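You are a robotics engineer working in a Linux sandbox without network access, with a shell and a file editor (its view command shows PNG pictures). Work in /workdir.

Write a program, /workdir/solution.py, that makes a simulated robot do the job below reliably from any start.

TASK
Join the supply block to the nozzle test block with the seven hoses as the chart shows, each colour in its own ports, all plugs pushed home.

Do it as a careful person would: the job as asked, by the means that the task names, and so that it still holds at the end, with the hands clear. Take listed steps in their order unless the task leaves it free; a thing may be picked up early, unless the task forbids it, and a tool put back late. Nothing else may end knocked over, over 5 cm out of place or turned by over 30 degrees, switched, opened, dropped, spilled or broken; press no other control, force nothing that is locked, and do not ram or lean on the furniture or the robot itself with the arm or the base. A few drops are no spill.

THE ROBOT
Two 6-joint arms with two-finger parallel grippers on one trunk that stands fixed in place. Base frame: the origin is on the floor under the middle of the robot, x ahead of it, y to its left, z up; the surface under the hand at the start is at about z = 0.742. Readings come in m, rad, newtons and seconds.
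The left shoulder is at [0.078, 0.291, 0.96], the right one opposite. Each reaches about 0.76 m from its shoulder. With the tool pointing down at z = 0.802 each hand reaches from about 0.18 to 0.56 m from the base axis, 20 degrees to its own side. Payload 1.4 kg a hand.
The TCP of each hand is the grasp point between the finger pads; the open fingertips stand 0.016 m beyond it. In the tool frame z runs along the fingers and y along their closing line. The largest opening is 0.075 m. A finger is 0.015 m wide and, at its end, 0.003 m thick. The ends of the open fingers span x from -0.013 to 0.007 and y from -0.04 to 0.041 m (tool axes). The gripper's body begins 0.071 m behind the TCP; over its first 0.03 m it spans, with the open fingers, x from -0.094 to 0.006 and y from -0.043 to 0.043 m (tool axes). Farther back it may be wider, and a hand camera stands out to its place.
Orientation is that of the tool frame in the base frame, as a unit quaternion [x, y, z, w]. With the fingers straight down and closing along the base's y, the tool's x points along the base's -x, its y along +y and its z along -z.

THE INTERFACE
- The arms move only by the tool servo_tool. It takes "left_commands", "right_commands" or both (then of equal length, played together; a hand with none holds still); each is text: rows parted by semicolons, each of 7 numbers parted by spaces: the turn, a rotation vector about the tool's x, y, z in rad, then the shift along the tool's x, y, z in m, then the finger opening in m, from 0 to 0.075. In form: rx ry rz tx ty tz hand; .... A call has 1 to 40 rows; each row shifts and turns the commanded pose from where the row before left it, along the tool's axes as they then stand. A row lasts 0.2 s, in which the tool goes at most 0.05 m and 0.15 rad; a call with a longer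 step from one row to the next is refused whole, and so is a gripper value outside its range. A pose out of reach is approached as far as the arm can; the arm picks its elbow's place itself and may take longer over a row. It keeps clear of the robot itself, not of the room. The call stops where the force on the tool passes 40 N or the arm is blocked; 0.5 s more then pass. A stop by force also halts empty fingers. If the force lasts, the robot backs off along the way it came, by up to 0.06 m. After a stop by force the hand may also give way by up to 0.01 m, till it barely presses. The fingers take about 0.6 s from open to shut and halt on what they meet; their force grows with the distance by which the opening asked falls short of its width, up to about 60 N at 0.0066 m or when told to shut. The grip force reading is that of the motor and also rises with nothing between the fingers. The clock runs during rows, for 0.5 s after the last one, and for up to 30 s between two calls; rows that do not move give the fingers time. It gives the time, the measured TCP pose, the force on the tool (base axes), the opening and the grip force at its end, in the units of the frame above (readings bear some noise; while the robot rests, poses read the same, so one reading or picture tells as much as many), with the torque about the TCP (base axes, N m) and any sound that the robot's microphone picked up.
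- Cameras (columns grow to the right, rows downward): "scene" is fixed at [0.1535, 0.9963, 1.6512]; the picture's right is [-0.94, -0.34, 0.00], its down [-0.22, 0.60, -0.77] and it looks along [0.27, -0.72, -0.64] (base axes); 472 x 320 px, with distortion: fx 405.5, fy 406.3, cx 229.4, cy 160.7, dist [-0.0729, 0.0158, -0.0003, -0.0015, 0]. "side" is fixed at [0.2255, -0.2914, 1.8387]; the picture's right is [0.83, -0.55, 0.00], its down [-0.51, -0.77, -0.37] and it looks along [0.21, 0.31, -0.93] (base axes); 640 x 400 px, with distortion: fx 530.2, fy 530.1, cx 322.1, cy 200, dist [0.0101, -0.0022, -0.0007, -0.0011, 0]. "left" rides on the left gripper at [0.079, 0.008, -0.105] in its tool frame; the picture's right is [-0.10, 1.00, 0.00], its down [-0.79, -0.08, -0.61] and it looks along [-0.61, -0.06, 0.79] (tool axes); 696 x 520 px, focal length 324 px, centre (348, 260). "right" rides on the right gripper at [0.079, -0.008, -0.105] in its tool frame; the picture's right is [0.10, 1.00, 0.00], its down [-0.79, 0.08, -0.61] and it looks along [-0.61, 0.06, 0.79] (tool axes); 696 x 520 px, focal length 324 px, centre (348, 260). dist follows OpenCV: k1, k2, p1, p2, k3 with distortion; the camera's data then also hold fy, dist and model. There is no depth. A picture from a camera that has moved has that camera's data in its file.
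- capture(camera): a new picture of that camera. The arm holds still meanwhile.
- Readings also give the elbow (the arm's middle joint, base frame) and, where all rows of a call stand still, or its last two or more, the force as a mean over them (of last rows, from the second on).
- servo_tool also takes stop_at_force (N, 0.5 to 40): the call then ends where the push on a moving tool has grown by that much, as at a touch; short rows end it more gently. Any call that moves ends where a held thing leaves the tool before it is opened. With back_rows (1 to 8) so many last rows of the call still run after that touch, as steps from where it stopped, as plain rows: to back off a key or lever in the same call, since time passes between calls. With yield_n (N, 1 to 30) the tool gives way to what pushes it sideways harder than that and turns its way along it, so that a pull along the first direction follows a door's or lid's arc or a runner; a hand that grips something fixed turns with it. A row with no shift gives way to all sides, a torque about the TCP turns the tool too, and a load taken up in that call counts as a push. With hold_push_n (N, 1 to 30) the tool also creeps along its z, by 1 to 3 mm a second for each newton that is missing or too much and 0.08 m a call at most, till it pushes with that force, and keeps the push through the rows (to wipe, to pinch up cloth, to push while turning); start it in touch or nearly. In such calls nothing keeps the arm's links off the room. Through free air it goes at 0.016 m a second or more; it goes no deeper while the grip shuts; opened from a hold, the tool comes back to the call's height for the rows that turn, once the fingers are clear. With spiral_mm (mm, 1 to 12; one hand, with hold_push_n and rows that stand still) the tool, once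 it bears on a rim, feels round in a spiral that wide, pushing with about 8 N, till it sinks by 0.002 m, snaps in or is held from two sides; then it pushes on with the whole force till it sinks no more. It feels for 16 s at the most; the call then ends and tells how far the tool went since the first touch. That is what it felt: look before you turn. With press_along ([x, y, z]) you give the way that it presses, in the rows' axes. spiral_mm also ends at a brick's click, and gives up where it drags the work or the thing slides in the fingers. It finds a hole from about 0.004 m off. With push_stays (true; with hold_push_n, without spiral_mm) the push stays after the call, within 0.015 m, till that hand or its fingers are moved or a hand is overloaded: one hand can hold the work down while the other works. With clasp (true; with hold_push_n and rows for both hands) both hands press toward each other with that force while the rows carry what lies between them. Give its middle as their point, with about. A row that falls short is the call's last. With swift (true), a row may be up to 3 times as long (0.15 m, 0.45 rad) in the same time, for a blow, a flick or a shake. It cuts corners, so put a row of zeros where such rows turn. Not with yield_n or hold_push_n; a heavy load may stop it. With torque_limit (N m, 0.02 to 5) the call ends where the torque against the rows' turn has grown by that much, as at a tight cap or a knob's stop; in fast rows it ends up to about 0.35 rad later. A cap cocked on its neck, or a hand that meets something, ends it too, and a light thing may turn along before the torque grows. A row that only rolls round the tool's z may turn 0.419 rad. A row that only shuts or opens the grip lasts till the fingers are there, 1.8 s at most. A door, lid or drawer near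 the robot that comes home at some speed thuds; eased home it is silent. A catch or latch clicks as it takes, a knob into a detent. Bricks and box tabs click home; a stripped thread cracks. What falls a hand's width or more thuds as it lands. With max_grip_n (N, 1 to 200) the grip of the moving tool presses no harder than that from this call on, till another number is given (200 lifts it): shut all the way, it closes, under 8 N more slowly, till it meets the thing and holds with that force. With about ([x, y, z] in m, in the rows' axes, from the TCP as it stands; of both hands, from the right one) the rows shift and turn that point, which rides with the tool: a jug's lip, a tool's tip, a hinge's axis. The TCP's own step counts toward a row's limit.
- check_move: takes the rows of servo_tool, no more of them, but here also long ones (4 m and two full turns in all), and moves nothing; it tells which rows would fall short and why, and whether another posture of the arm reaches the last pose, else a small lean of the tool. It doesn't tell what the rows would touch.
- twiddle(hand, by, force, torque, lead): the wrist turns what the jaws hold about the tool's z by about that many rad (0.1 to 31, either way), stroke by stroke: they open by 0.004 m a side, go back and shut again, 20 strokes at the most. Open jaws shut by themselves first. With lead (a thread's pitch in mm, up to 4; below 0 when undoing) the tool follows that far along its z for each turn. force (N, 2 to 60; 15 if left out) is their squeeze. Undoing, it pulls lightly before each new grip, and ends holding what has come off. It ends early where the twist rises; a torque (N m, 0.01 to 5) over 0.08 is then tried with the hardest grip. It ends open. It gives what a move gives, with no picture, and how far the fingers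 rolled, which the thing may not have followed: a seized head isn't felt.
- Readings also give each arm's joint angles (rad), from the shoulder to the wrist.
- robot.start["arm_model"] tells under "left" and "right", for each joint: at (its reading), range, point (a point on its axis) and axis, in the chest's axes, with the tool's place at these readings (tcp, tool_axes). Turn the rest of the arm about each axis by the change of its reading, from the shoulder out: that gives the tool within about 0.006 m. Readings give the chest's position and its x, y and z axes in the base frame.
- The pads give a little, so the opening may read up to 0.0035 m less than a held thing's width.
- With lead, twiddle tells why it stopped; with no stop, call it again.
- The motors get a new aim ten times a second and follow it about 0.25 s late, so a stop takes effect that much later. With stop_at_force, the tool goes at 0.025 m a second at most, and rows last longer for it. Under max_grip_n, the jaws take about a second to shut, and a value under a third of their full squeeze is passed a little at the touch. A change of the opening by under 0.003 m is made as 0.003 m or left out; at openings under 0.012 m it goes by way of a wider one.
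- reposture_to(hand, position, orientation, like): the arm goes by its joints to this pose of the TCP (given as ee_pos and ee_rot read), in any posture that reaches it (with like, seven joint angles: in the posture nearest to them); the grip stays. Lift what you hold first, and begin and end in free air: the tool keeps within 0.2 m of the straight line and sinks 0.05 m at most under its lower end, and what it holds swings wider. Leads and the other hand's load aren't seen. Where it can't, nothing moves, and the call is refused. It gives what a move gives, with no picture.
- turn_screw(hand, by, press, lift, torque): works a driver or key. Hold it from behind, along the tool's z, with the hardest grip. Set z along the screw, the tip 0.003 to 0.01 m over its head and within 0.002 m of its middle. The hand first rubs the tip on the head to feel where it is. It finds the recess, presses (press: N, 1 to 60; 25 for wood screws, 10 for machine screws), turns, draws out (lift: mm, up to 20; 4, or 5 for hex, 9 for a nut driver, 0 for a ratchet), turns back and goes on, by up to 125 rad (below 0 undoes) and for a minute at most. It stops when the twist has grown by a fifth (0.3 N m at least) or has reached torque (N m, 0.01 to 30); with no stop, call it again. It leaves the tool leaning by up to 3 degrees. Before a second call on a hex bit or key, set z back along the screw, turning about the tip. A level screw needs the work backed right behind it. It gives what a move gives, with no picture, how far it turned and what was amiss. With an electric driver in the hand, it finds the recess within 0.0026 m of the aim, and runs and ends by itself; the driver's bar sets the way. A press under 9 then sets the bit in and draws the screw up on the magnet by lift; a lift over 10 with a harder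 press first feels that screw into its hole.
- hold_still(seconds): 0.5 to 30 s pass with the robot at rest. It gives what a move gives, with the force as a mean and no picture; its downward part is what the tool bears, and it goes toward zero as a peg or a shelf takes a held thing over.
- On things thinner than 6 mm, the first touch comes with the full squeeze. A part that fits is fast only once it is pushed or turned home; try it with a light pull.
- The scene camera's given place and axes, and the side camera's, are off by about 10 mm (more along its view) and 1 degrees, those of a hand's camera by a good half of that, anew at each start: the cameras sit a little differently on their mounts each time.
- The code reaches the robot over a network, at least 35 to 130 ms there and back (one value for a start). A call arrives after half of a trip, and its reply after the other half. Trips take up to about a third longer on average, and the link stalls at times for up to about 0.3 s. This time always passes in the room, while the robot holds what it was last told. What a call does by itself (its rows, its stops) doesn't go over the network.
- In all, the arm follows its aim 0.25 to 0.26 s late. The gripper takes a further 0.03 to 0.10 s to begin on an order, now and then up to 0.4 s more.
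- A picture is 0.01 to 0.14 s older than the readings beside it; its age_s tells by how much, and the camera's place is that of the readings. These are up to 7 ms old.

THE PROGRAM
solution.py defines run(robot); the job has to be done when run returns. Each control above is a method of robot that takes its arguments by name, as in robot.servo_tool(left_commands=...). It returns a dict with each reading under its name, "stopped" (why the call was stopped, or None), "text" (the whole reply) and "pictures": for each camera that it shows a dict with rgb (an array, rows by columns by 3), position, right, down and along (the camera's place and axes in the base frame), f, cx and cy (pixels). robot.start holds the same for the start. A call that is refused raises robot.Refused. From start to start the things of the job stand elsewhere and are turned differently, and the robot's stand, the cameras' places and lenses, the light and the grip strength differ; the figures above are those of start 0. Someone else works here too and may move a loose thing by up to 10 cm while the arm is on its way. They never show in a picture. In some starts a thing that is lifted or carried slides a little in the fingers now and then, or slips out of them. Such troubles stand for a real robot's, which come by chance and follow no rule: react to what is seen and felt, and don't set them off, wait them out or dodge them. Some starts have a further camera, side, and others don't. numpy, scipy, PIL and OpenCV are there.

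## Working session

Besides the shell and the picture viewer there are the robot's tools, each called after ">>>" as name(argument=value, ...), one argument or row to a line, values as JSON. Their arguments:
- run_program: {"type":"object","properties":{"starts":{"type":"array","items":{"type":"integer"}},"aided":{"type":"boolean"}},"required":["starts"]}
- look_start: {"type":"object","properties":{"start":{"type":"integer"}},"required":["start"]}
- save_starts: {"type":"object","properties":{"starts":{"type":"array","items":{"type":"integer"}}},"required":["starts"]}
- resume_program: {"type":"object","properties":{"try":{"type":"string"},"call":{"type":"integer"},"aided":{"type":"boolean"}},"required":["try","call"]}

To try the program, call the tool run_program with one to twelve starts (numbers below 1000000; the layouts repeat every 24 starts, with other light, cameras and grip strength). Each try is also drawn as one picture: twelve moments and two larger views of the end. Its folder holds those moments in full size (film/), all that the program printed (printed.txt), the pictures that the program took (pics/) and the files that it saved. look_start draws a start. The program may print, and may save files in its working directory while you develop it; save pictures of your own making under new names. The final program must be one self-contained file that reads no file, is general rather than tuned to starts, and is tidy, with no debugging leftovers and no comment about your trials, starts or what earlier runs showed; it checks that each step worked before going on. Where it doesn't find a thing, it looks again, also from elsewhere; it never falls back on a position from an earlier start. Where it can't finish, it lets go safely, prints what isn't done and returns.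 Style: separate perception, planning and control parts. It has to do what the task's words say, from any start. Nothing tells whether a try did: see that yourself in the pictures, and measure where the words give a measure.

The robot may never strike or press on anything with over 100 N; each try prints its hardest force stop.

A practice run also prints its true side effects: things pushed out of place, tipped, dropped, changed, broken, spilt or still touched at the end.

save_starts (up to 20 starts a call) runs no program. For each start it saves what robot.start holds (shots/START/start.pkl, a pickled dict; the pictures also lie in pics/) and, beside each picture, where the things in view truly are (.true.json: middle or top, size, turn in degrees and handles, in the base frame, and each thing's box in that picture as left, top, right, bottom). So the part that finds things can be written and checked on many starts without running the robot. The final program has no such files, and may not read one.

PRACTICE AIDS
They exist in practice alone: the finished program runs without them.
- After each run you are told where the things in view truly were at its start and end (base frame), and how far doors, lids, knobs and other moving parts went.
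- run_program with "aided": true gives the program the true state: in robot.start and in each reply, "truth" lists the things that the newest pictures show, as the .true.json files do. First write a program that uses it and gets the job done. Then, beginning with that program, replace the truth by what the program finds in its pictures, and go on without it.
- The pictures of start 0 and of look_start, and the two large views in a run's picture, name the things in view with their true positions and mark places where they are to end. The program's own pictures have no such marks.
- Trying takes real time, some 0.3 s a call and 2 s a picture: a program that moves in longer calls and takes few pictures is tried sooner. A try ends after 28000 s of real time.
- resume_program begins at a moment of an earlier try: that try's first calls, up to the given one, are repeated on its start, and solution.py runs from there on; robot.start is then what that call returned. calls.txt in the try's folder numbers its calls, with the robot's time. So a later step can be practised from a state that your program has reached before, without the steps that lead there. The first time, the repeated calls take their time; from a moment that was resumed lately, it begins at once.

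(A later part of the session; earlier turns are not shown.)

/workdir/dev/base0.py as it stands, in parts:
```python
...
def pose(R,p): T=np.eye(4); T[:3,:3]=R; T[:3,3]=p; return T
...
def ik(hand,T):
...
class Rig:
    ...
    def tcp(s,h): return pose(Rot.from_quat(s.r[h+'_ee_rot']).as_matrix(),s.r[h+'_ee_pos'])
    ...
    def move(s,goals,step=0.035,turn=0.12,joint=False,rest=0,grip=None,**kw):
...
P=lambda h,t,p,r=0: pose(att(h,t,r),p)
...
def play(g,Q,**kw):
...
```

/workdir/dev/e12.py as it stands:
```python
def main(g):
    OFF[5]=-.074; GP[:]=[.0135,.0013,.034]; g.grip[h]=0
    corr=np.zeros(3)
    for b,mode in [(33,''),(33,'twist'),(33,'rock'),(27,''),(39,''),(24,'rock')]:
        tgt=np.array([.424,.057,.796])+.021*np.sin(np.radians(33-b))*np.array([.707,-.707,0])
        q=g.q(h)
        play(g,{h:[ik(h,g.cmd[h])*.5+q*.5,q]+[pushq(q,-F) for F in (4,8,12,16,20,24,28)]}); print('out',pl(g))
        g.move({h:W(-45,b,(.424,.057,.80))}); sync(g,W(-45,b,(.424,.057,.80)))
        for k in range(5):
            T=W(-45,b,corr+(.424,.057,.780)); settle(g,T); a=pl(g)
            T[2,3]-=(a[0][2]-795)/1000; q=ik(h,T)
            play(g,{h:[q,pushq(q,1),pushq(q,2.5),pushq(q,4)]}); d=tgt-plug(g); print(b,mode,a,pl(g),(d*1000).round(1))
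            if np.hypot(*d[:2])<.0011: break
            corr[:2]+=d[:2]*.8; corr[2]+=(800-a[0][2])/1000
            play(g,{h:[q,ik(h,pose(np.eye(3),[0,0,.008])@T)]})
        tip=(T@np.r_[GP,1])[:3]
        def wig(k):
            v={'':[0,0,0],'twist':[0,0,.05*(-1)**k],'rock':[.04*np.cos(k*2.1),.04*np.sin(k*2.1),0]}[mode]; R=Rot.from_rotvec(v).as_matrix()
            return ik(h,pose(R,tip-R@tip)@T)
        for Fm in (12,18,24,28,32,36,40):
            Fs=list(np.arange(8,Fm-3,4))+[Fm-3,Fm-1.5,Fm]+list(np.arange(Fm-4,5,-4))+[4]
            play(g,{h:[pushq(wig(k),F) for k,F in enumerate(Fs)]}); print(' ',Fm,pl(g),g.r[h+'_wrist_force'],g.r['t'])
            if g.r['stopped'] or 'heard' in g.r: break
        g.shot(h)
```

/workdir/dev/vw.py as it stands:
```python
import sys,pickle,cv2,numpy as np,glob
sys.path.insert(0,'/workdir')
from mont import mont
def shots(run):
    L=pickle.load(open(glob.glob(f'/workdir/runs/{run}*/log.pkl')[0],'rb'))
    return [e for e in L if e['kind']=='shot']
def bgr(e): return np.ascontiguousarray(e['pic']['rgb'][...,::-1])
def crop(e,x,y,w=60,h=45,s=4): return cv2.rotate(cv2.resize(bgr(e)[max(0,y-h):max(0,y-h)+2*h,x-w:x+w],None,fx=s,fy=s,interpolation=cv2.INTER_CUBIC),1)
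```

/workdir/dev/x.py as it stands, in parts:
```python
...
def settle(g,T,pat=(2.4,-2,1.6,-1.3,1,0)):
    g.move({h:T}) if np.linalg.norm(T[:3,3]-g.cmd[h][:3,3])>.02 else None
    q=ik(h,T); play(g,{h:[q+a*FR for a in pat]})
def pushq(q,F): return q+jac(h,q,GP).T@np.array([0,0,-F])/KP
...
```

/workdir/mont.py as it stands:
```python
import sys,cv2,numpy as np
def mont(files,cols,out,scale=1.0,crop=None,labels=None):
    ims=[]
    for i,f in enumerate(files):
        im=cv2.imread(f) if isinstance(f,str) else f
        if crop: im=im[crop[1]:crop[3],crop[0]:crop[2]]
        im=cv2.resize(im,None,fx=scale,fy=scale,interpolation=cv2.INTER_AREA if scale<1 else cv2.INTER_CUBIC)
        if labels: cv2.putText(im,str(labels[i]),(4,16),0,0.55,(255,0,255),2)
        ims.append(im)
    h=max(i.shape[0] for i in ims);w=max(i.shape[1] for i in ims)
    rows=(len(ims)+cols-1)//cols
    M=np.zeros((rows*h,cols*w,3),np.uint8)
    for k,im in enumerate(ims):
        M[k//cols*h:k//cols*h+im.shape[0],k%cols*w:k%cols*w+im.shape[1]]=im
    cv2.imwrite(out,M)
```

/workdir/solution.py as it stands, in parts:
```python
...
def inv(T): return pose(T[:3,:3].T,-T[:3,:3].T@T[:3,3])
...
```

>>> resume_program(
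  try="022_start15",
  call=56,
  aided=true,
)

```text
start 15: the program crashed; ended at 61 s after 3 calls; force stops 0; side effects: hs white a is still touched; hs white hose is still touched; picture: runs/023_start15/film.png
truly, at the start (base frame, m): white hose middle [0.462, 0.285, 0.744]; white hose plug middle [0.314, 0.285, 0.747], turned 90.0 degrees; white hose plug middle [0.61, 0.285, 0.747], turned 90.0 degrees; yellow hose middle [0.45, 0.246, 0.744]; yellow hose plug middle [0.302, 0.243, 0.747], turned 91.0 degrees; yellow hose plug middle [0.598, 0.249, 0.747], turned 91.0 degrees; orange hose middle [0.455, 0.187, 0.744]; orange hose plug middle [0.307, 0.187, 0.747], turned 90.0 degrees; orange hose plug middle [0.603, 0.188, 0.747], turned 90.0 degrees; black hose middle [0.439, 0.152, 0.744]; black hose plug middle [0.29, 0.156, 0.747], turned 89.0 degrees; black hose plug middle [0.587, 0.149, 0.747], turned 89.0 degrees; blue hose middle [0.554, -0.184, 0.744]; blue hose plug middle [0.407, -0.16, 0.747], turned 81.0 degrees; blue hose plug middle [0.701, -0.204, 0.747], turned 84.0 degrees; red hose middle [0.487, -0.225, 0.744]
truly, at the end (base frame, m): white hose middle [0.504, 0.041, 0.859]; white hose plug middle [0.425, 0.051, 0.834], turned 48.0 degrees; white hose plug middle [0.596, 0.03, 0.759], turned 122.0 degrees; yellow hose middle [0.45, 0.246, 0.744]; yellow hose plug middle [0.302, 0.243, 0.747], turned 91.0 degrees; yellow hose plug middle [0.598, 0.249, 0.747], turned 91.0 degrees; orange hose middle [0.455, 0.187, 0.744]; orange hose plug middle [0.307, 0.187, 0.747], turned 90.0 degrees; orange hose plug middle [0.603, 0.188, 0.747], turned 90.0 degrees; black hose middle [0.439, 0.152, 0.744];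 black hose plug middle [0.29, 0.156, 0.747], turned 89.0 degrees; black hose plug middle [0.587, 0.149, 0.747], turned 89.0 degrees; blue hose middle [0.554, -0.184, 0.744]; blue hose plug middle [0.701, -0.204, 0.747], turned 84.0 degrees; red hose middle [0.487, -0.225, 0.744]; red hose plug middle [0.342, -0.199, 0.747], turned 79.0 degrees
Traceback (most recent call last):
  File "solution.py", line 95, in run
    try: main(g)
         ~~~~^^^
  File "solution.py", line 140, in main
    g.move({h:W(-45,b,(.424,.057,.80))}); sync(g,W(-45,b,(.424,.057,.80)))
                                          ~~~~^^^^^^^^^^^^^^^^^^^^^^^^^^^^
  File "solution.py", line 132, in sync
    g.r=g.robot.reposture_to(hand=h,position=T[:3,3].tolist(),orientation=Rot.from_matrix(T[:3,:3]).as_quat().tolist(),like=np.insert(ik(h,T),2,0).tolist()); g.cmd[h]=T
        ~~~~~~~~~~~~~~~~~~~~^^^^^^^^^^^^^^^^^^^^^^^^^^^^^^^^^^^^^^^^^^^^^^^^^^^^^^^^^^^^^^^^^^^^^^^^^^^^^^^^^^^^^^^^^^^^^^^^^^^^^^^^^^^^^^^^^^^^^^^^^^^^^^^^
Refused: it found no way there; nothing moved
```

```bash
cd /workdir/dev && R=$(ls ../runs | tail -1) && echo $R && cat ../runs/$R/out.txt
```

```text
023_start15
out ([509, -9, 941], 27, 'pop')
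```

```bash
cd /workdir && cat >> dev/x.py <<'EOF'
def sync(g,T):
    settle(g,T); g.cmd[h]=g.tcp(h)
EOF
python3 - <<'EOF'
s=open('dev/e12.py').read()
s=s.replace("play(g,{h:[ik(h,g.cmd[h])*.5+q*.5,q]+[pushq(q,-F) for F in (4,8,12,16,20,24,28)]}); print","g.move({h:pose(np.eye(3),(.006,-.006,.045))@g.tcp(h)},step=.01); print")
s=s.replace("    corr=np.zeros(3)\n","    corr=np.zeros(3); g.move({'right':P(50,40,(.38,-.08,.92))},joint=True)\n")
open('dev/e12.py','w').write(s)
EOF
cat dev/base0.py dev/x.py dev/e12.py > solution.py
```

```text
(no output)
```

>>> resume_program(
  try="022_start15",
  call=56,
  aided=true,
)

```text
start 15: the program ran to its end; ended at 210 s after 78 calls; force stops 2, the hardest at 40 N; side effects: hs white a is still touched; hs white hose is still touched; picture: runs/024_start15/film.png
truly, at the start (base frame, m): white hose middle [0.462, 0.285, 0.744]; white hose plug middle [0.314, 0.285, 0.747], turned 90.0 degrees; white hose plug middle [0.61, 0.285, 0.747], turned 90.0 degrees; yellow hose middle [0.45, 0.246, 0.744]; yellow hose plug middle [0.302, 0.243, 0.747], turned 91.0 degrees; yellow hose plug middle [0.598, 0.249, 0.747], turned 91.0 degrees; orange hose middle [0.455, 0.187, 0.744]; orange hose plug middle [0.307, 0.187, 0.747], turned 90.0 degrees; orange hose plug middle [0.603, 0.188, 0.747], turned 90.0 degrees; black hose middle [0.439, 0.152, 0.744]; black hose plug middle [0.29, 0.156, 0.747], turned 89.0 degrees; black hose plug middle [0.587, 0.149, 0.747], turned 89.0 degrees; blue hose middle [0.554, -0.184, 0.744]; blue hose plug middle [0.407, -0.16, 0.747], turned 81.0 degrees; blue hose plug middle [0.701, -0.204, 0.747], turned 84.0 degrees; red hose middle [0.487, -0.225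, 0.744]
truly, at the end (base frame, m): white hose middle [0.52, 0.06, 0.829]; white hose plug middle [0.428, 0.054, 0.794], turned 52.0 degrees; white hose plug middle [0.625, 0.11, 0.756], turned 140.0 degrees; yellow hose middle [0.45, 0.246, 0.744]; yellow hose plug middle [0.302, 0.243, 0.747], turned 91.0 degrees; yellow hose plug middle [0.598, 0.249, 0.747], turned 91.0 degrees; orange hose middle [0.455, 0.187, 0.744]; orange hose plug middle [0.307, 0.187, 0.747], turned 90.0 degrees; orange hose plug middle [0.603, 0.188, 0.747], turned 90.0 degrees; black hose middle [0.439, 0.152, 0.744]; black hose plug middle [0.29, 0.156, 0.747], turned 89.0 degrees; black hose plug middle [0.587, 0.149, 0.747], turned 89.0 degrees; blue hose middle [0.554, -0.184, 0.744]; blue hose plug middle [0.701, -0.204, 0.747], turned 84.0 degrees; red hose middle [0.487, -0.225, 0.744]; red hose plug middle [0.342, -0.199, 0.747], turned 79.0 degrees
```

```bash
cd /workdir/dev && R=$(ls ../runs | tail -1) && echo $R && cat ../runs/$R/out.txt
```

```text
024_start15
out ([430, 51, 839], 3, 'pop')
33  ([425, 55, 803], 1, '') ([424, 57, 795], 1, '') [0. 0. 1.]
  12 ([424, 57, 793], 1, '') [-0.2, -2.2, 5.3] 67.9
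  18 ([424, 57, 792], 1, '') [1.3, -0.5, 2.3] 70.3
  24 ([424, 57, 791], 2, '') [4.4, -1.9, -0.8] 73.3
STOPPED stopped in row 9 (left hand): the force on the tool passed its limit at 40 N (the readings are from after the stop); the commanded pose is now the measured one
  28 ([424, 57, 787], 2, 'snap') [-1.5, 1.4, 5.4] 75.6
out ([421, 58, 816], 4, 'pop')
33 twist ([424, 56, 801], 1, '') ([424, 57, 796], 1, '') [0. 0. 0.]
  12 ([424, 57, 794], 1, '') [-0.6, -0.5, 4.2] 84.7
  18 ([424, 57, 792], 1, '') [6.7, -2.0, 0.7] 87.0
  24 ([424, 57, 792], 1, '') [-0.4, -0.8, -1.2] 90.0
  28 ([424, 57, 787], 1, 'snap') [6.9, -4.3, -2.9] 93.4
out ([430, 53, 829], 1, 'pop')
33 rock ([424, 54, 803], 0, '') ([423, 54, 796], 0, '') [1. 3. 0.]
33 rock ([424, 57, 798], 0, '') ([424, 57, 795], 0, '') [0. 0. 1.]
  12 ([424, 58, 793], 2, '') [2.5, -1.9, 2.5] 106.9
  18 ([423, 58, 794], 2, '') [1.9, -0.8, 3.8] 109.3
  24 ([423, 58, 793], 2, '') [1.9, -1.0, 3.3] 112.3
STOPPED stopped in row 8 (left hand): the force on the tool passed its limit at 40 N (the readings are from after the stop); the commanded pose is now the measured one
  28 ([424, 57, 787], 1, 'snap') [-0.2, 1.3, 4.9] 114.4
out ([421, 57, 817], 3, 'pop')
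27  ([427, 57, 799], 6, '') ([425, 58, 796], 6, '') [ 0.6 -2.6  0. ]
27  ([428, 55, 799], 6, '') ([426, 55, 795], 6, '') [-0.4  0.4  1. ]
  12 ([426, 55, 793], 6, '') [-1.0, 0.8, 3.1] 127.6
  18 ([425, 55, 793], 6, '') [0.8, -1.5, 2.2] 129.9
  24 ([425, 55, 792], 7, '') [-0.8, 0.8, 0.1] 132.9
  28 ([425, 55, 792], 7, '') [-1.6, -0.2, 0.1] 136.3
  32 ([425, 55, 791], 6, '') [-0.5, -0.2, -0.1] 140.1
  36 ([425, 56, 791], 6, '') [3.1, -2.1, -1.0] 144.3
  40 ([425, 56, 791], 6, '') [0.4, -1.6, -1.7] 148.8
out ([431, 52, 832], 7, '')
39  ([424, 57, 800], 7, '') ([422, 59, 795], 6, '') [ 0.4 -0.4  1. ]
  12 ([422, 58, 793], 5, '') [-1.2, 0.4, 1.2] 159.4
  18 ([422, 58, 793], 5, '') [0.4, -1.6, 8.2] 161.7
  24 ([423, 58, 792], 5, '') [0.4, -1.7, 1.1] 164.7
  28 ([423, 58, 792], 5, '') [1.2, -1.4, 1.2] 168.1
  32 ([422, 58, 791], 6, '') [-1.3, 0.1, 3.4] 171.9
  36 ([422, 58, 791], 6, '') [-1.5, 1.8, 3.7] 176.0
STOPPED stopped in row 10 (left hand): the arm was blocked; the commanded pose is now the measured one
  40 ([423, 57, 792], 2, '') [-4.3, 6.0, 10.6] 178.9
out ([415, 60, 813], 3, '')
24 rock ([427, 55, 799], 13, '') ([426, 55, 795], 14, '') [ 0.3 -0.3  1. ]
  12 ([427, 54, 794], 11, '') [4.4, -3.4, 1.9] 188.4
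  18 ([427, 54, 794], 11, '') [2.5, -1.3, 4.7] 190.7
  24 ([427, 54, 794], 11, '') [4.7, -3.2, 2.3] 193.8
  28 ([428, 54, 795], 14, '') [-5.4, 1.3, 2.4] 197.2
  32 ([428, 53, 794], 15, '') [4.7, -3.8, 1.4] 201.2
  36 ([427, 54, 794], 12, '') [4.5, -4.6, 2.0] 205.3
  40 ([428, 54, 794], 14, '') [-0.7, 0.1, 1.9] 209.9
```

```bash
cd /workdir && python3 - <<'EOF'
import pickle,json,glob
for s in range(24):
    r=pickle.load(open(f'shots/{s}/start.pkl','rb'))
    print(s,r['left_ee_pos'],r['right_ee_pos'],r['chest position'],list(r['pictures']))
print(r.keys())
t=json.load(open(glob.glob('shots/3/pics/*scene.true.json')[0]));print(str(t)[:700])
EOF
```

```text
0 [0.2978, 0.1509, 0.9854] [0.2689, -0.4512, 0.983] [-0.0, 0.0001, 0.96] ['scene', 'right', 'left', 'side']
1 [0.2513, 0.4734, 0.9841] [0.3166, -0.106, 0.9847] [0.0001, -0.0001, 0.9601] ['scene', 'right', 'left', 'side']
2 [0.3029, 0.3883, 0.9838] [0.2666, -0.2896, 0.9847] [0.0, 0.0001, 0.96] ['scene', 'right', 'left', 'side']
3 [0.2906, 0.1593, 0.9857] [0.3114, -0.1208, 0.9851] [0.0001, 0.0, 0.9602] ['scene', 'right', 'left', 'side']
4 [0.2578, 0.4708, 1.0185] [0.3092, -0.1274, 0.9849] [0.0002, 0.0, 0.9599] ['scene', 'right', 'left', 'side']
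5 [0.271, 0.4516, 1.0129] [0.2524, -0.4756, 0.9829] [0.0001, 0.0001, 0.9597] ['scene', 'right', 'left', 'side']
6 [0.2985, 0.1526, 0.9851] [0.2812, -0.4332, 0.9828] [0.0001, 0.0002, 0.9599] ['scene', 'right', 'left', 'side']
7 [0.2881, 0.4228, 0.9831] [0.3186, -0.2289, 0.9856] [0.0001, 0.0, 0.9599] ['scene', 'right', 'left', 'side']
8 [0.3371, 0.2043, 0.9855] [0.2817, -0.4284, 0.9826] [0.0, 0.0001, 0.9601] ['scene', 'right', 'left', 'side']
9 [0.2696, 0.4536, 1.025] [0.2979, -0.1635, 1.0293] [0.0, -0.0, 0.9598] ['scene', 'right', 'left', 'side']
10 [0.2535, 0.4725, 0.9844] [0.3082, -0.1281, 0.9846] [-0.0001, -0.0, 0.9599] ['scene', 'right', 'left', 'side']
11 [0.338, 0.2136, 0.9852] [0.272, -0.0352, 0.9847] [0.0001, -0.0, 0.9601] ['scene', 'right', 'left', 'side']
12 [0.2652, 0.4615, 0.9831] [0.2978, -0.1489, 0.9847] [0.0003, -0.0001, 0.9599] ['scene', 'right', 'left', 'side']
13 [0.2709, 0.4521, 1.0258] [0.2875, -0.1704, 1.017] [-0.0001, 0.0, 0.96] ['scene', 'right', 'left', 'side']
14 [0.2666, 0.4548, 0.9821] [0.2926, -0.1616, 0.985] [-0.0001, 0.0001, 0.96] ['scene', 'right', 'left', 'side']
15 [0.2491, 0.4741, 0.9822] [0.2677, -0.4507, 0.9824] [-0.0001, -0.0, 0.96] ['scene', 'right', 'left', 'side']
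16 [0.2823, 0.4324, 0.9829] [0.3187, -0.233, 0.9849] [0.0002, -0.0001, 0.96] ['scene', 'right', 'left', 'side']
17 [0.2862, 0.4261, 1.0179] [0.2275, -0.493, 1.018] [0.0001, -0.0, 0.96] ['scene', 'right', 'left', 'side']
18 [0.3082, 0.1313, 0.9852] [0.2522, -0.4727, 0.985] [-0.0002, 0.0001, 0.9599] ['scene', 'right', 'left', 'side']
19 [0.2907, 0.1639, 0.985] [0.3121, -0.1161, 0.9847] [-0.0, -0.0, 0.9601] ['scene', 'right', 'left', 'side']
20 [0.272, 0.4494, 0.9833] [0.2837, -0.176, 1.0282] [-0.0002, 0.0001, 0.9602] ['scene', 'right', 'left', 'side']
21 [0.3335, 0.2524, 0.9848] [0.2866, -0.4302, 0.9838] [0.0002, 0.0001, 0.96] ['scene', 'right', 'left', 'side']
22 [0.2828, 0.4292, 0.9839] [0.3184, -0.2326, 1.0187] [0.0001, 0.0002, 0.96] ['scene', 'right', 'left', 'side']
23 [0.3328, 0.2142, 0.9851] [0.2752, -0.4466, 1.0144] [0.0001, 0.0, 0.96] ['scene', 'right', 'left', 'side']
dict_keys(['stopped', 'text', 't', 'left_ee_pos', 'left_ee_rot', 'left_wrist_force', 'left_wrist_torque', 'left_grip_width', 'left_grasp_force', 'left_joint angles', 'left_elbow', 'right_ee_pos', 'right_ee_rot', 'right_wrist_force', 'right_wrist_torque', 'right_grip_width', 'right_grasp_force', 'right_joint angles', 'right_elbow', 'chest position', 'chest axes', 'pictures', 'arm_model'])
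{'time_s': 0.0, 'things': [{'name': 'white hose', 'centre': [0.452, 0.277, 0.744], 'corners': [[0.324, 0.272, 0.747], [0.324, 0.272, 0.747], [0.58, 0.282, 0.747], [0.58, 0.282, 0.747]], 'top_z': 0.747, 'box': [272, 115, 327, 159]}, {'name': 'white hose plug', 'centre': [0.304, 0.272, 0.747], 'size': [0.014, 0.014, 0.042], 'yaw': 92.0, 'tilt': 90, 'foot_top_z': [0.74, 0.754], 'box': [265, 108, 273, 116]}, {'name': 'white hose plug', 'centre': [0.6, 0.283, 0.747], 'size': [0.014, 0.014, 0.042], 'yaw': 92.0, 'tilt': 90, 'foot_top_z': [0.74, 0.754], 'box': [327, 158, 337, 167]}, {'name': 'yellow hose', 'centre': [0.562, 0.245, 0.744], 'corners': [[0.434, 0.235, 0.747], [0.434, 0.235, 0.747], [0.
```

```bash
mkdir -p /workdir/src && cd /workdir/src && cat > a_model.py <<'EOF'
"""Joins the supply block to the nozzle test block with seven hoses.

The hand cameras first survey the fourteen ports, which also calibrates both arms. Then, hose by
hose, one hand picks up a plug, the other takes the dangling plug, and each in turn sets its plug
on its port, watched by both cameras, and pushes it in till it snaps.
"""
from dataclasses import dataclass
from functools import cached_property
from itertools import combinations, product

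import cv2
import numpy as np
from scipy.optimize import least_squares
from scipy.spatial.transform import Rotation

# ======================================================================================
# The job and its parts
# ======================================================================================

# Each hand serves the block on its own side. Ports are listed from the robot outward.
PORT_NAMES = {
    "left": ["ARGON", "WARM", "COLD", "P4", "P3", "P2", "P1"],
    "right": ["OUT", "IN", "GAS", "N4", "N3", "N2", "N1"],
}
# The hose chart, with the farthest ports first.
CHART = {
    "white": {"left": "P1", "right": "N2"},
    "yellow": {"left": "P2", "right": "N1"},
    "orange": {"left": "P3", "right": "N4"},
    "black": {"left": "P4", "right": "N3"},
    "blue": {"left": "COLD", "right": "IN"},
    "red": {"left": "WARM", "right": "OUT"},
    "green": {"left": "ARGON", "right": "GAS"},
}
PORT_PITCH = 0.036
TABLE_Z = 0.740
BLOCK_TOP = 0.774
UP = np.array([0.0, 0.0, 1.0])


class Setback(Exception):
    """A step did not work."""


# ======================================================================================
# Geometry and the robot's build
# ======================================================================================

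HANDS = ("left", "right")
SIDE = {"left": 1.0, "right": -1.0}
OTHER = {"left": "right", "right": "left"}
JOINT_LOW = np.array([-2.583, -1.535, 0.45, -1.535, 0.035, -2.059])
JOINT_HIGH = np.array([3.019, 2.059, 3.054, 1.535, 3.106, 2.059])
STIFFNESS = np.array([80.0, 80.0, 80.0, 10.0, 10.0, 10.0])  # N m / rad
STICTION = np.array([0.0035, 0.007, 0.003, 0.0055, 0.0055, 0.003])  # rad of lag by friction
WIDE_OPEN = 0.075
FOCAL = 324.1
CENTRE = np.array([347.5, 259.5])
PICTURE_SIZE = np.array([696, 520])


def unit(v):
    return v / np.maximum(np.linalg.norm(v, axis=-1, keepdims=True), 1e-9)


def turn(axis, angle):
    """Rotation matrices about the coordinate axis of that index."""
    i, j = (axis + 1) % 3, (axis + 2) % 3
    matrix = np.zeros(np.shape(angle) + (3, 3))
    matrix[..., axis, axis] = 1.0
    matrix[..., i, i] = matrix[..., j, j] = np.cos(angle)
    matrix[..., j, i] = np.sin(angle)
    matrix[..., i, j] = -matrix[..., j, i]
    return matrix


def rotation(vector):
    return Rotation.from_rotvec(vector).as_matrix()


def frame(axes, origin):
    matrix = np.zeros(np.shape(axes)[:-2] + (4, 4))
    matrix[..., :3, :3] = axes
    matrix[..., :3, 3] = origin
    matrix[..., 3, 3] = 1.0
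    return matrix


def shifted(pose, offset):
    return frame(pose[..., :3, :3], pose[..., :3, 3] + offset)


def apply(pose, points):
    return np.asarray(points) @ pose[:3, :3].T + pose[:3, 3]


def attitude(heading, tilt):
    """Tool axes with the fingers pointing down, then tilted up toward the heading (degrees)."""
    return turn(2, np.radians(heading)) @ turn(1, np.pi - np.radians(tilt))


CAMERA_MOUNT = {
    "left": frame(rotation([-0.4957, -0.5463, 1.602]), [0.0797, 0.0078, -0.1042]),
    "right": frame(rotation([-0.534, -0.4835, 1.4157]), [0.0794, -0.008, -0.1046]),
}


def shoulder(hand):
    return np.array([0.06, 0.3 * SIDE[hand], 0.96])


def forward(hand, q):
    """The tool's pose for joint angles q (..., 6)."""
    side = SIDE[hand]
    axes, place = turn(2, -side * q[..., 0]), shoulder(hand)
    place = place + axes @ [0.02, 0.0, 0.0]
    for joint, link in ((1, [0.0, 0.0, 0.264]), (2, [-0.06, 0.0, 0.245]), (3, [0.0, 0.0, 0.0739])):
        axes = axes @ turn(1, q[..., joint])
        place = place + axes @ link
    axes = axes @ turn(0, side * (np.pi / 2 - q[..., 4])) @ turn(2, -side * q[..., 5])
    return frame(axes, place + axes @ [0.044, 0.0, 0.1664])


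def inverse(hand, pose):
    """The joint angles for tool poses (..., 4, 4); NaN where out of reach."""
    side, axes = SIDE[hand], pose[..., :3, :3]
    wrist = pose[..., :3, 3] - axes @ [0.044, 0.0, 0.1664] - shoulder(hand)
    yaw = np.arctan2(wrist[..., 1], wrist[..., 0])
    local = turn(2, -yaw) @ axes
    pitch = np.arctan2(local[..., 0, 2], local[..., 2, 2]) % (2 * np.pi)
    swing = np.arcsin(np.clip(local[..., 1, 2], -1, 1))
    roll = np.arctan2(local[..., 1, 0], local[..., 1, 1])
    out = np.hypot(wrist[..., 0], wrist[..., 1]) - 0.02 - 0.0739 * np.sin(pitch)
    up = wrist[..., 2] - 0.0739 * np.cos(pitch)
    upper, lower = 0.264, np.hypot(0.245, 0.06)
    with np.errstate(invalid="ignore"):
        bend = np.arccos((out**2 + up**2 - upper**2 - lower**2) / (2 * upper * lower))
    lift = np.arctan2(out, up) - np.arctan2(lower * np.sin(bend), upper + lower * np.cos(bend))
    elbow = bend + np.arctan2(0.06, 0.245)
    return np.stack([-side * yaw, lift, elbow, pitch - lift - elbow,
                     np.pi / 2 + side * swing, -side * roll], axis=-1)


def joint_room(q):
    """How far the tightest joint is from its limit; negative where out of reach."""
    return np.nan_to_num(np.minimum(q - JOINT_LOW, JOINT_HIGH - q).min(axis=-1), nan=-1.0)


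def levers(hand, q, point):
    """How fast a point of the tool rises with each joint angle (m / rad)."""
    nudged = q[..., None, :] + 1e-6 * np.eye(7, 6)
    height = (forward(hand, nudged) @ np.append(point, 1.0))[..., 2]
    return (height[..., :6] - height[..., 6:]) / 1e-6


EOF
cat > b_ports.py <<'EOF'
# ======================================================================================
# Perception: pictures, ports and calibration
# ======================================================================================

def pixels(local):
    """Where points given in a camera's frame appear in its picture."""
    return local[..., :2] / np.maximum(local[..., 2:], 1e-3) * FOCAL + CENTRE


class Picture:
    """A hand camera's picture, with the arm's state and the camera's pose."""

    def __init__(self, hand, rgb, joints, opening, camera):
        self.hand, self.rgb, self.joints, self.opening = hand, rgb, joints, opening
        self.camera = camera

    def local(self, points):
        return (np.asarray(points) - self.camera[:3, 3]) @ self.camera[:3, :3]

    def project(self, points):
        return pixels(self.local(points))

    def rays(self, uv):
        flat = (uv - CENTRE) / FOCAL
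        return unit(np.concatenate([flat, np.ones_like(flat[..., :1])], -1) @ self.camera[:3, :3].T)

    def on_level(self, uv, z):
        """Where the rays through these pixels meet the level z."""
        rays = self.rays(uv)
        reach = (z - self.camera[2, 3]) / np.minimum(rays[..., 2:], -1e-3)
        return self.camera[:3, 3] + rays * reach

    @cached_property
    def yellowness(self):
        rgb = self.rgb.astype(np.float32) + 8
        return (rgb[..., 0] + rgb[..., 1] - 2 * rgb[..., 2]) / rgb.sum(axis=2)


def ring_shape(x, y):
    """1 on a port's brass hexagon, else 0."""
    size = np.maximum(abs(y), 0.866 * abs(x) + 0.5 * abs(y))
    return ((size > 0.0043) & (size < 0.0078)).astype(np.float32)


def match_peaks(image, template, least):
    """Sub-pixel places (of the template's corner) where it matches, the best first."""
    score = cv2.matchTemplate(image, template, cv2.TM_CCOEFF_NORMED)
    contrast = cv2.matchTemplate(image, template, cv2.TM_CCOEFF) / (template.var() * template.size)
    good = (score == cv2.dilate(score, np.ones((5, 5)))) & (score > least) & (contrast > 0.12)
    peaks = []
    for row, col in sorted(np.argwhere(good[1:-1, 1:-1]) + 1, key=lambda at: -score[tuple(at)]):
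        before, at, after = np.array([score[row, col - 1:col + 2], score[row - 1:row + 2, col]]).T
        peaks.append([col, row] + 0.5 * (before - after) / (before - 2 * at + after - 1e-9))
    return peaks


def find_rings(picture):
    """All that looks like a port at the level of the blocks' tops."""
    step, corner = 0.001, np.array([0.15, -0.35, BLOCK_TOP])
    y, x = np.mgrid[:700, :650] * step
    uv = picture.project(corner + np.dstack([x, y, 0 * x])).astype(np.float32)
    plan = cv2.remap(picture.yellowness, uv, None, cv2.INTER_LINEAR)
    y, x = np.mgrid[-12:13, -12:13] * step
    peaks = match_peaks(plan, cv2.GaussianBlur(ring_shape(x, y), (0, 0), 1.2), 0.7)
    return np.array([corner + step * np.append(peak + 12, 0) for peak in peaks]).reshape(-1, 3)


def find_rows(rings):
    """The rows of seven evenly spaced rings, the leftmost first, each from near to far."""
    rows = []
    for first, last in combinations(sorted(rings, key=lambda ring: ring[0]), 2):
        if abs(np.linalg.norm(last - first) / (6 * PORT_PITCH) - 1) < 0.18:
            gaps = np.linalg.norm(np.linspace(first, last, 7)[:, None] - rings, axis=2)
            if gaps.min(axis=1).max() < 0.006:
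                rows.append(rings[gaps.argmin(axis=1)])
    return sorted(rows, key=lambda row: -row[3, 1])


def port_pixels(picture, port, radius):
    """Where a port shows within that many pixels of where it is expected."""
    centre = picture.project(port)
    rim = picture.project(port + turn(2, np.arange(8) * np.pi / 4) @ [0.0125, 0.0, 0.0])
    half = np.ceil(abs(rim - centre).max(axis=0)).astype(int) + 1
    low = np.maximum(np.round(centre).astype(int) - half - radius, 0)
    high = np.minimum(np.round(centre).astype(int) + half + radius + 1, PICTURE_SIZE)
    if half.max() > 80 or (high - low < 2 * half + 3).any():
        return []
    fine = np.meshgrid(*[centre[k] - half[k] + (np.arange(6 * half[k] + 3) - 1) / 3 for k in (0, 1)])
    offset = picture.on_level(np.dstack(fine), BLOCK_TOP) - port
    template = cv2.resize(ring_shape(offset[..., 0], offset[..., 1]), tuple(2 * half + 1),
                          interpolation=cv2.INTER_AREA)
    if template.sum() < 12:
        return []
    window = picture.yellowness[low[1]:high[1], low[0]:high[0]]
    peaks = match_peaks(window, cv2.GaussianBlur(template, (0, 0), 0.8), 0.78)
    return [low + half + peak for peak in peaks]


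def sight_ports(picture, ports, radius):
    """The indices and pixels of the ports that show, all displaced in much the same way."""
    found = [(k, uv) for k, port in enumerate(ports) for uv in port_pixels(picture, port, radius)]
    if not found:
        return np.zeros(0, int), np.zeros((0, 2))
    index, uv = (np.array(column) for column in zip(*found))
    moves = uv - picture.project(ports[index])
    slack = 2.5 + 0.2 * radius
    gaps = np.linalg.norm(moves[:, None] - moves, axis=2)
    votes = np.maximum(1 - (gaps / slack)**2, 0).sum(axis=1) - np.linalg.norm(moves, axis=1) / radius
    agreeing = gaps[votes.argmax()] < slack
    return index[agreeing], uv[agreeing]


class Calibration:
    """The places of the ports, and where hands and cameras truly are for given joint readings.

    Each arm's unknowns: joint offsets (6), joint sag under its own weight (6), the shift and tilt
    of its shoulder (6), and the turn and shift of its camera on the mount (6).
    """

    USUAL = np.zeros(24)
    SPREAD = np.array([0.02, 0.02, 0.02, 0.06, 0.06, 0.06, 1e-3, 0.05, 0.05, 0.05, 0.05, 1e-3,
                       0.02, 0.02, 1e-3, 0.02, 0.02, 0.02, 0.012, 0.012, 0.012, 0.005, 0.005, 0.005])
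    WEIGHT_AT = np.array([-0.04, 0.0, -0.11])

    def __init__(self, rows):
        self.rows = np.array([[*row[3, :2], 0.0] for row in rows])
        self.arms = {hand: self.USUAL.copy() for hand in HANDS}
        self.sightings = {hand: [] for hand in HANDS}
        self.fingertips = {}

    @property
    def ports(self):
        """The supply block's seven ports, then the nozzle block's."""
        steps = np.arange(-3, 4)[:, None] * PORT_PITCH
        return np.vstack([[x, y, BLOCK_TOP] + steps * [np.cos(yaw), np.sin(yaw), 0.0]
                          for x, y, yaw in self.rows])

    def port(self, hand, name):
        return self.ports[7 * HANDS.index(hand) + PORT_NAMES[hand].index(name)]

    def mount(self, hand):
        return CAMERA_MOUNT[hand] @ frame(rotation(self.arms[hand][18:21]), self.arms[hand][21:])

    def _stand(self, hand):
        tilt = rotation(self.arms[hand][12:15])
        return frame(tilt, shoulder(hand) - tilt @ shoulder(hand) + self.arms[hand][15:18])

    def _error(self, hand, q):
        return self.arms[hand][:6] + self.arms[hand][6:12] * levers(hand, q, self.WEIGHT_AT)

    def tool(self, hand, q):
        return self._stand(hand) @ forward(hand, q + self._error(hand, q))

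    def camera(self, hand, q):
        return self.tool(hand, q) @ self.mount(hand)

    def joints(self, hand, pose):
        """The joint readings at which the tool truly has this pose."""
        true = inverse(hand, np.linalg.inv(self._stand(hand)) @ pose)
        return true - self._error(hand, true - self.arms[hand][:6])

    def add(self, picture, index, uv):
        self.sightings[picture.hand].append((picture.joints, index, uv))

    def misfits(self, hand):
        """For each of the hand's pictures, how far off the ports are foreseen (pixels)."""
        if not self.sightings[hand]:
            return []
        ports = self.ports
        views = np.linalg.inv(self.camera(hand, np.array([q for q, _, _ in self.sightings[hand]])))
        return [pixels(apply(view, ports[index])) - uv
                for view, (_, index, uv) in zip(views, self.sightings[hand])]

    def _residuals(self, unknowns):
        self.rows = unknowns[:6].reshape(2, 3)
        self.arms = dict(zip(HANDS, unknowns[6:].reshape(2, 24)))
        parts = []
        for hand in HANDS:
            parts.append((self.arms[hand] - self.USUAL) / self.SPREAD)
            # Noise in the joint readings shifts a picture as a whole.
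            for misfit in self.misfits(hand):
                common = misfit.mean(axis=0)
                parts += [common / 0.9, (misfit - common).ravel() / 0.35]
            if hand in self.fingertips:
                foreseen = pixels(apply(np.linalg.inv(self.mount(hand)), FINGERTIPS))
                parts.append((foreseen - self.fingertips[hand]).ravel() / 0.6)
        return np.concatenate(parts)

    def solve(self):
        start = np.concatenate([self.rows.ravel(), *self.arms.values()])
        scale = np.concatenate([np.full(6, 0.02), self.SPREAD, self.SPREAD])
        rough = least_squares(self._residuals, start, x_scale=scale, max_nfev=3).x
        self._residuals(least_squares(self._residuals, rough, x_scale=scale, loss="soft_l1",
                                      f_scale=2.0, max_nfev=4).x)


EOF
cat > e_control.py <<'EOF'
# ======================================================================================
# Control
# ======================================================================================

class Arms:
    """Both arms, commanded in joint angles."""

    ROW_SHIFT, ROW_TURN, CALL_ROWS = 0.048, 0.145, 40
    SHAKE = np.array([2.4, -2.0, 1.6, -1.3, 1.0, 0.0])

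    def __init__(self, robot):
        self.robot = robot
        self.reply = robot.start
        self.aim = {hand: self.joints(hand) for hand in HANDS}
        self.opening = {hand: WIDE_OPEN for hand in HANDS}
        self.heard = ""

    def joints(self, hand):
        """The joint readings, averaged with those that the tool's pose reading implies."""
        read = np.delete(self.reply[hand + "_joint angles"], 2)
        axes = Rotation.from_quat(self.reply[hand + "_ee_rot"]).as_matrix()
        implied = inverse(hand, frame(axes, self.reply[hand + "_ee_pos"]))
        return 0.7 * implied + 0.3 * read if abs(implied - read).max() < 0.02 else read

    def width(self, hand):
        return self.reply[hand + "_grip_width"]

    def force(self, hand):
        return np.array(self.reply[hand + "_wrist_force"])

    @staticmethod
    def _steps(hand, path):
        poses = forward(hand, path)
        steps = np.linalg.inv(poses[:-1]) @ poses[1:]
        return np.hstack([Rotation.from_matrix(steps[:, :3, :3]).as_rotvec(), steps[:, :3, 3]])

    def rows_needed(self, hand, path):
        """For each step of a joint path, the share of a longest row that it takes."""
        steps = self._steps(hand, path)
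        return np.maximum(np.linalg.norm(steps[:, :3], axis=1) / self.ROW_TURN,
                          np.linalg.norm(steps[:, 3:], axis=1) / self.ROW_SHIFT)

    def play(self, paths):
        """Runs equally long joint paths, a row for each point. Tells whether they ran to the end."""
        paths = {hand: np.vstack([self.aim[hand], path]) for hand, path in paths.items()}
        if not all(np.isfinite(path).all() for path in paths.values()):
            raise Setback("a pose is out of reach")
        while True:
            need = np.max([self.rows_needed(hand, path) for hand, path in paths.items()], axis=0)
            long = np.flatnonzero(need > 1.0)
            if not long.size:
                break
            paths = {hand: np.insert(path, long + 1, (path[long] + path[long + 1]) / 2, axis=0)
                     for hand, path in paths.items()}
        self.heard = ""
        for first in range(0, len(need), self.CALL_ROWS):
            parts = {hand: path[first:first + self.CALL_ROWS + 1] for hand, path in paths.items()}
            self.reply = self.robot.servo_tool(**{
                hand + "_commands": ";".join(" ".join(f"{v:.6f}" for v in (*step, self.opening[hand]))
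                                             for step in self._steps(hand, part))
                for hand, part in parts.items()})
            self.heard += str(self.reply.get("heard", ""))
            for hand, part in parts.items():
                self.aim[hand] = self.joints(hand) if self.reply["stopped"] else part[-1]
            if self.reply["stopped"]:
                return False
        return True

    def wait(self, seconds):
        self.reply = self.robot.hold_still(seconds=seconds)

    def capture(self, hand):
        return np.asarray(self.robot.capture(camera=hand)["pictures"][hand]["rgb"], dtype=np.uint8)


EOF
cat > ../dev/wrap.py <<'EOF'

# ---------------- development wrapper
import pickle as _pickle, contextlib as _ctx, time as _time, traceback as _tb
np.set_printoptions(precision=4, suppress=True, linewidth=170)
LOG=[]
class _Proxy:
    def __init__(s,robot): s._r=robot; s.start=robot.start; s.n=globals().get('CALL0',0); s.t=0; s.truth=robot.start.get('truth')
    def __getattr__(s,name):
        def call(**kw):
            r=getattr(s._r,name)(**kw); s.n+=1; s.t=r.get('t',s.t); s.truth=r.get('truth',s.truth)
            e={k:v for k,v in r.items() if k not in('pictures','text')}
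            LOG.append(dict(kind=name,n=s.n,kw=kw,r=e))
            x={k:v for k,v in e.items() if not k.startswith(('left','right','chest','stop')) and k not in('t','truth')}
            if name!='capture' and (x or r['stopped']): print('   [%d t%.0f]'%(s.n,s.t),r['stopped'] or '',x)
            return r
        return call
_run=run
def run(robot):
    global PROXY
    PROXY=_Proxy(robot); LOG.append(dict(kind='start',n=0,r={k:v for k,v in robot.start.items() if k not in('pictures','text')}))
    t0=_time.time()
    with open('out.txt','w') as f, _ctx.redirect_stdout(f):
        try: _run(PROXY)
        except Exception: _tb.print_exc(file=f)
        finally:
            print('END t%.0f real %.0f cpu %.0f calls %d'%(PROXY.t,_time.time()-t0,_time.process_time(),PROXY.n)); _pickle.dump(LOG,open('log.pkl','wb'))
EOF
cat > ../dev/s1.py <<'EOF'
def view_pose(hand,target,heading,tilt,dist,below=20):
    axes=attitude(heading,tilt); a=np.radians(52.5-tilt+below)
    cam=target-dist*turn(2,np.radians(heading))@[np.cos(a),0,-np.sin(a)]
    return frame(axes,cam-axes@CAMERA_MOUNT[hand][:3,3])
def run(robot):
    arms=Arms(robot);cal=None
    def go(goals):
        n=max(int(np.ceil(arms.rows_needed(h,np.linspace(arms.aim[h],q,12)).max()*11*1.1)) for h,q in goals.items())
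        arms.play({h:np.linspace(arms.aim[h],q,n+1)[1:] for h,q in goals.items()})
    def look(h,tag):
        q=arms.joints(h); p=Picture(h,arms.capture(h),q,arms.width(h),cal.camera(h,q) if cal else forward(h,q)@CAMERA_MOUNT[h])
        LOG[-1].update(tag=tag,q=q,hand=h,opening=p.opening,camera=p.camera); return p
    park={h:inverse(h,frame(attitude(0,0),[.3,.33*SIDE[h],1.0])) for h in HANDS}
    go(park)
    for h in HANDS:
        s=SIDE[h]
        target=np.array([.44,0,BLOCK_TOP]) if cal is None else cal.ports.mean(0)
        for k in range(4):
            go({h:inverse(h,view_pose(h,target,-80*s,22,.36))}); arms.wait(.5); p=look(h,'first')
            rings=find_rings(p);rows=find_rows(rings); print(h,len(rings),len(rows))
            if len(rows)==2: break
            target=rings.mean(0)+[0,-.04*s*k,0]
        cal=cal or Calibration(rows)
        cal.add(p,np.arange(14),p.project(np.vstack(rows))); cal.solve()
        mid=cal.ports.mean(0)
        for hd,t,d,dx in [(-80,48,.26,0.02),(-40,45,.30,-.02),(0,35,.22,0),(10,0,.27,-.06),(-20,-20,.22,-.08),(-60,10,.18,-.02),(-30,25,.2,.06),(-45,35,.42,0)]:
            q=cal.joints(h,view_pose(h,mid+[dx,.02*s,0],hd*s,t,d))
            if joint_room(q)<.03: print('skip',hd,t); continue
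            go({h:q}); arms.wait(.5); p=look(h,'survey'); i,uv=sight_ports(p,cal.ports,30)
            print(hd,t,len(i),(uv-p.project(cal.ports[i])).mean(0).round(1))
            if len(i)>=4: cal.add(p,i,uv); cal.solve()
        print([(m.mean(0).round(1).tolist(),round(float((m-m.mean(0)).std()),2)) for m in cal.misfits(h)])
        for hd,t,d,dx in [(0,0,.25,-.14),(-70,0,.27,-.06),(0,25,.27,.16)]:
            q=cal.joints(h,view_pose(h,mid+[dx,.21*s,-.03],hd*s,t,d))
            if joint_room(q)<.03: print('skip look',hd,t); continue
            go({h:q}); arms.wait(.5); look(h,'table')
        go({h:park[h]})
    print(cal.rows);print(np.array(list(cal.arms.values())).reshape(8,6))
    LOG.append(dict(kind='cal',state=dict(cal.__dict__)))
EOF
cd .. && cat src/a_model.py src/b_ports.py src/e_control.py dev/s1.py dev/wrap.py > solution.py && export OMP_NUM_THREADS=1 && python3 - <<'EOF'
import sys;sys.path.insert(0,'dev')
from solution import *
from vw import *
import time
for x in (.37,.51):
  for y in(-.08,.08):
    print([round(float(joint_room(inverse('left',view_pose('left',np.array([x+dx,y+.02,.774]),hd,t,d)))),2) for hd,t,d,dx in [(-80,22,.36,0),(-80,48,.26,0.02),(-40,45,.30,-.02),(0,35,.22,0),(10,0,.27,-.06),(-20,-20,.22,-.08),(-60,10,.18,-.02),(-30,25,.2,.06),(-45,35,.42,0)]])
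print([view_pose('left',np.array([.44+dx,.02,.774]),hd,t,d)[:3,3].round(2) for hd,t,d,dx in [(-80,22,.36,0),(-80,48,.26,0.02),(-40,45,.30,-.02),(0,35,.22,0),(10,0,.27,-.06),(-20,-20,.22,-.08),(-60,10,.18,-.02),(-30,25,.2,.06),(-45,35,.42,0)]])
for e in shots('004_start10'):
    h=e['cam'];q=np.delete(e['r'][h+'_joint angles'],2);p=Picture(h,e['pic']['rgb'],q,.075,forward(h,q)@CAMERA_MOUNT[h]);t=time.time()
    r=find_rings(p);rows=find_rows(r);print(h,len(r),len(rows),round(time.time()-t,2),end='; ')
    if len(rows)==2: c=Calibration(rows);c.add(p,np.arange(14),p.project(np.vstack(rows)));t=time.time();c.solve();print(c.misfits(h)[0].std(),time.time()-t)
EOF
```

```text
[0.46, 0.88, 0.58, 0.87, 0.09, -1.0, 0.52, 0.86, 0.77]
[0.34, 0.72, 0.26, 0.79, 0.37, 0.06, 0.81, 1.09, 0.45]
[0.02, 0.85, 0.91, 0.64, -1.0, -1.0, -1.0, -1.0, 0.85]
[0.14, 0.72, 0.63, 1.18, 0.02, -1.0, 0.46, 0.67, 0.7]
[array([0.41, 0.13, 0.99]), array([0.43, 0.12, 0.87]), array([0.31, 0.1 , 0.9 ]), array([0.39, 0.01, 0.87]), array([0.38, 0.01, 0.93]), array([ 0.4 , -0.  ,  0.87]), array([0.42, 0.  , 0.84]), array([0.48, 0.02, 0.86]), array([0.29, 0.16, 0.99])]Traceback (most recent call last):
  File "<stdin>", line 10, in <module>
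KeyError: 'side_joint angles'
```

```bash
cd /workdir && python3 - <<'EOF'
s=open('dev/s1.py').read()
s=s.replace("    return frame(axes,cam-axes@CAMERA_MOUNT[hand][:3,3])","""    T=frame(axes,cam-axes@CAMERA_MOUNT[hand][:3,3])
    for k in range(15):
        if joint_room(inverse(hand,T))>.3: break
        T=shifted(T,.01*unit((shoulder(hand)-T[:3,3])*[1,1,0]))
    return T""").replace("(-60,10,.18,-.02)","(-60,10,.2,-.02)")
open('dev/s1.py','w').write(s)
EOF
cat src/a_model.py src/b_ports.py src/e_control.py dev/s1.py dev/wrap.py > solution.py && export OMP_NUM_THREADS=1 && python3 - <<'EOF'
import sys;sys.path.insert(0,'dev')
from solution import *
from vw import *
import time
for e in shots('004_start10'):
    if e['cam'] not in HANDS: continue
    h=e['cam'];q=np.delete(e['r'][h+'_joint angles'],2);p=Picture(h,e['pic']['rgb'],q,.075,forward(h,q)@CAMERA_MOUNT[h]);t=time.time()
    r=find_rings(p);rows=find_rows(r);print(h,len(r),len(rows),round(time.time()-t,2),end='; ')
    if len(rows)==2: c=Calibration(rows);c.add(p,np.arange(14),p.project(np.vstack(rows)));t=time.time();c.solve();print(c.misfits(h)[0].std(),time.time()-t)
EOF
```

```text
left 12 0 0.09; left 6 0 0.04; left 7 1 0.05; left 8 0 0.05; left 2 0 0.05; left 3 0 0.05; left 12 1 0.04; right 12 0 0.04; right 5 0 0.05; right 7 1 0.04; right 6 0 0.04; right 1 0 0.04; right 2 0 0.05; right 12 1 0.05; right 0 0 0.05; left 12 0 0.05; right 0 0 0.05; right 0 0 0.05; 
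```

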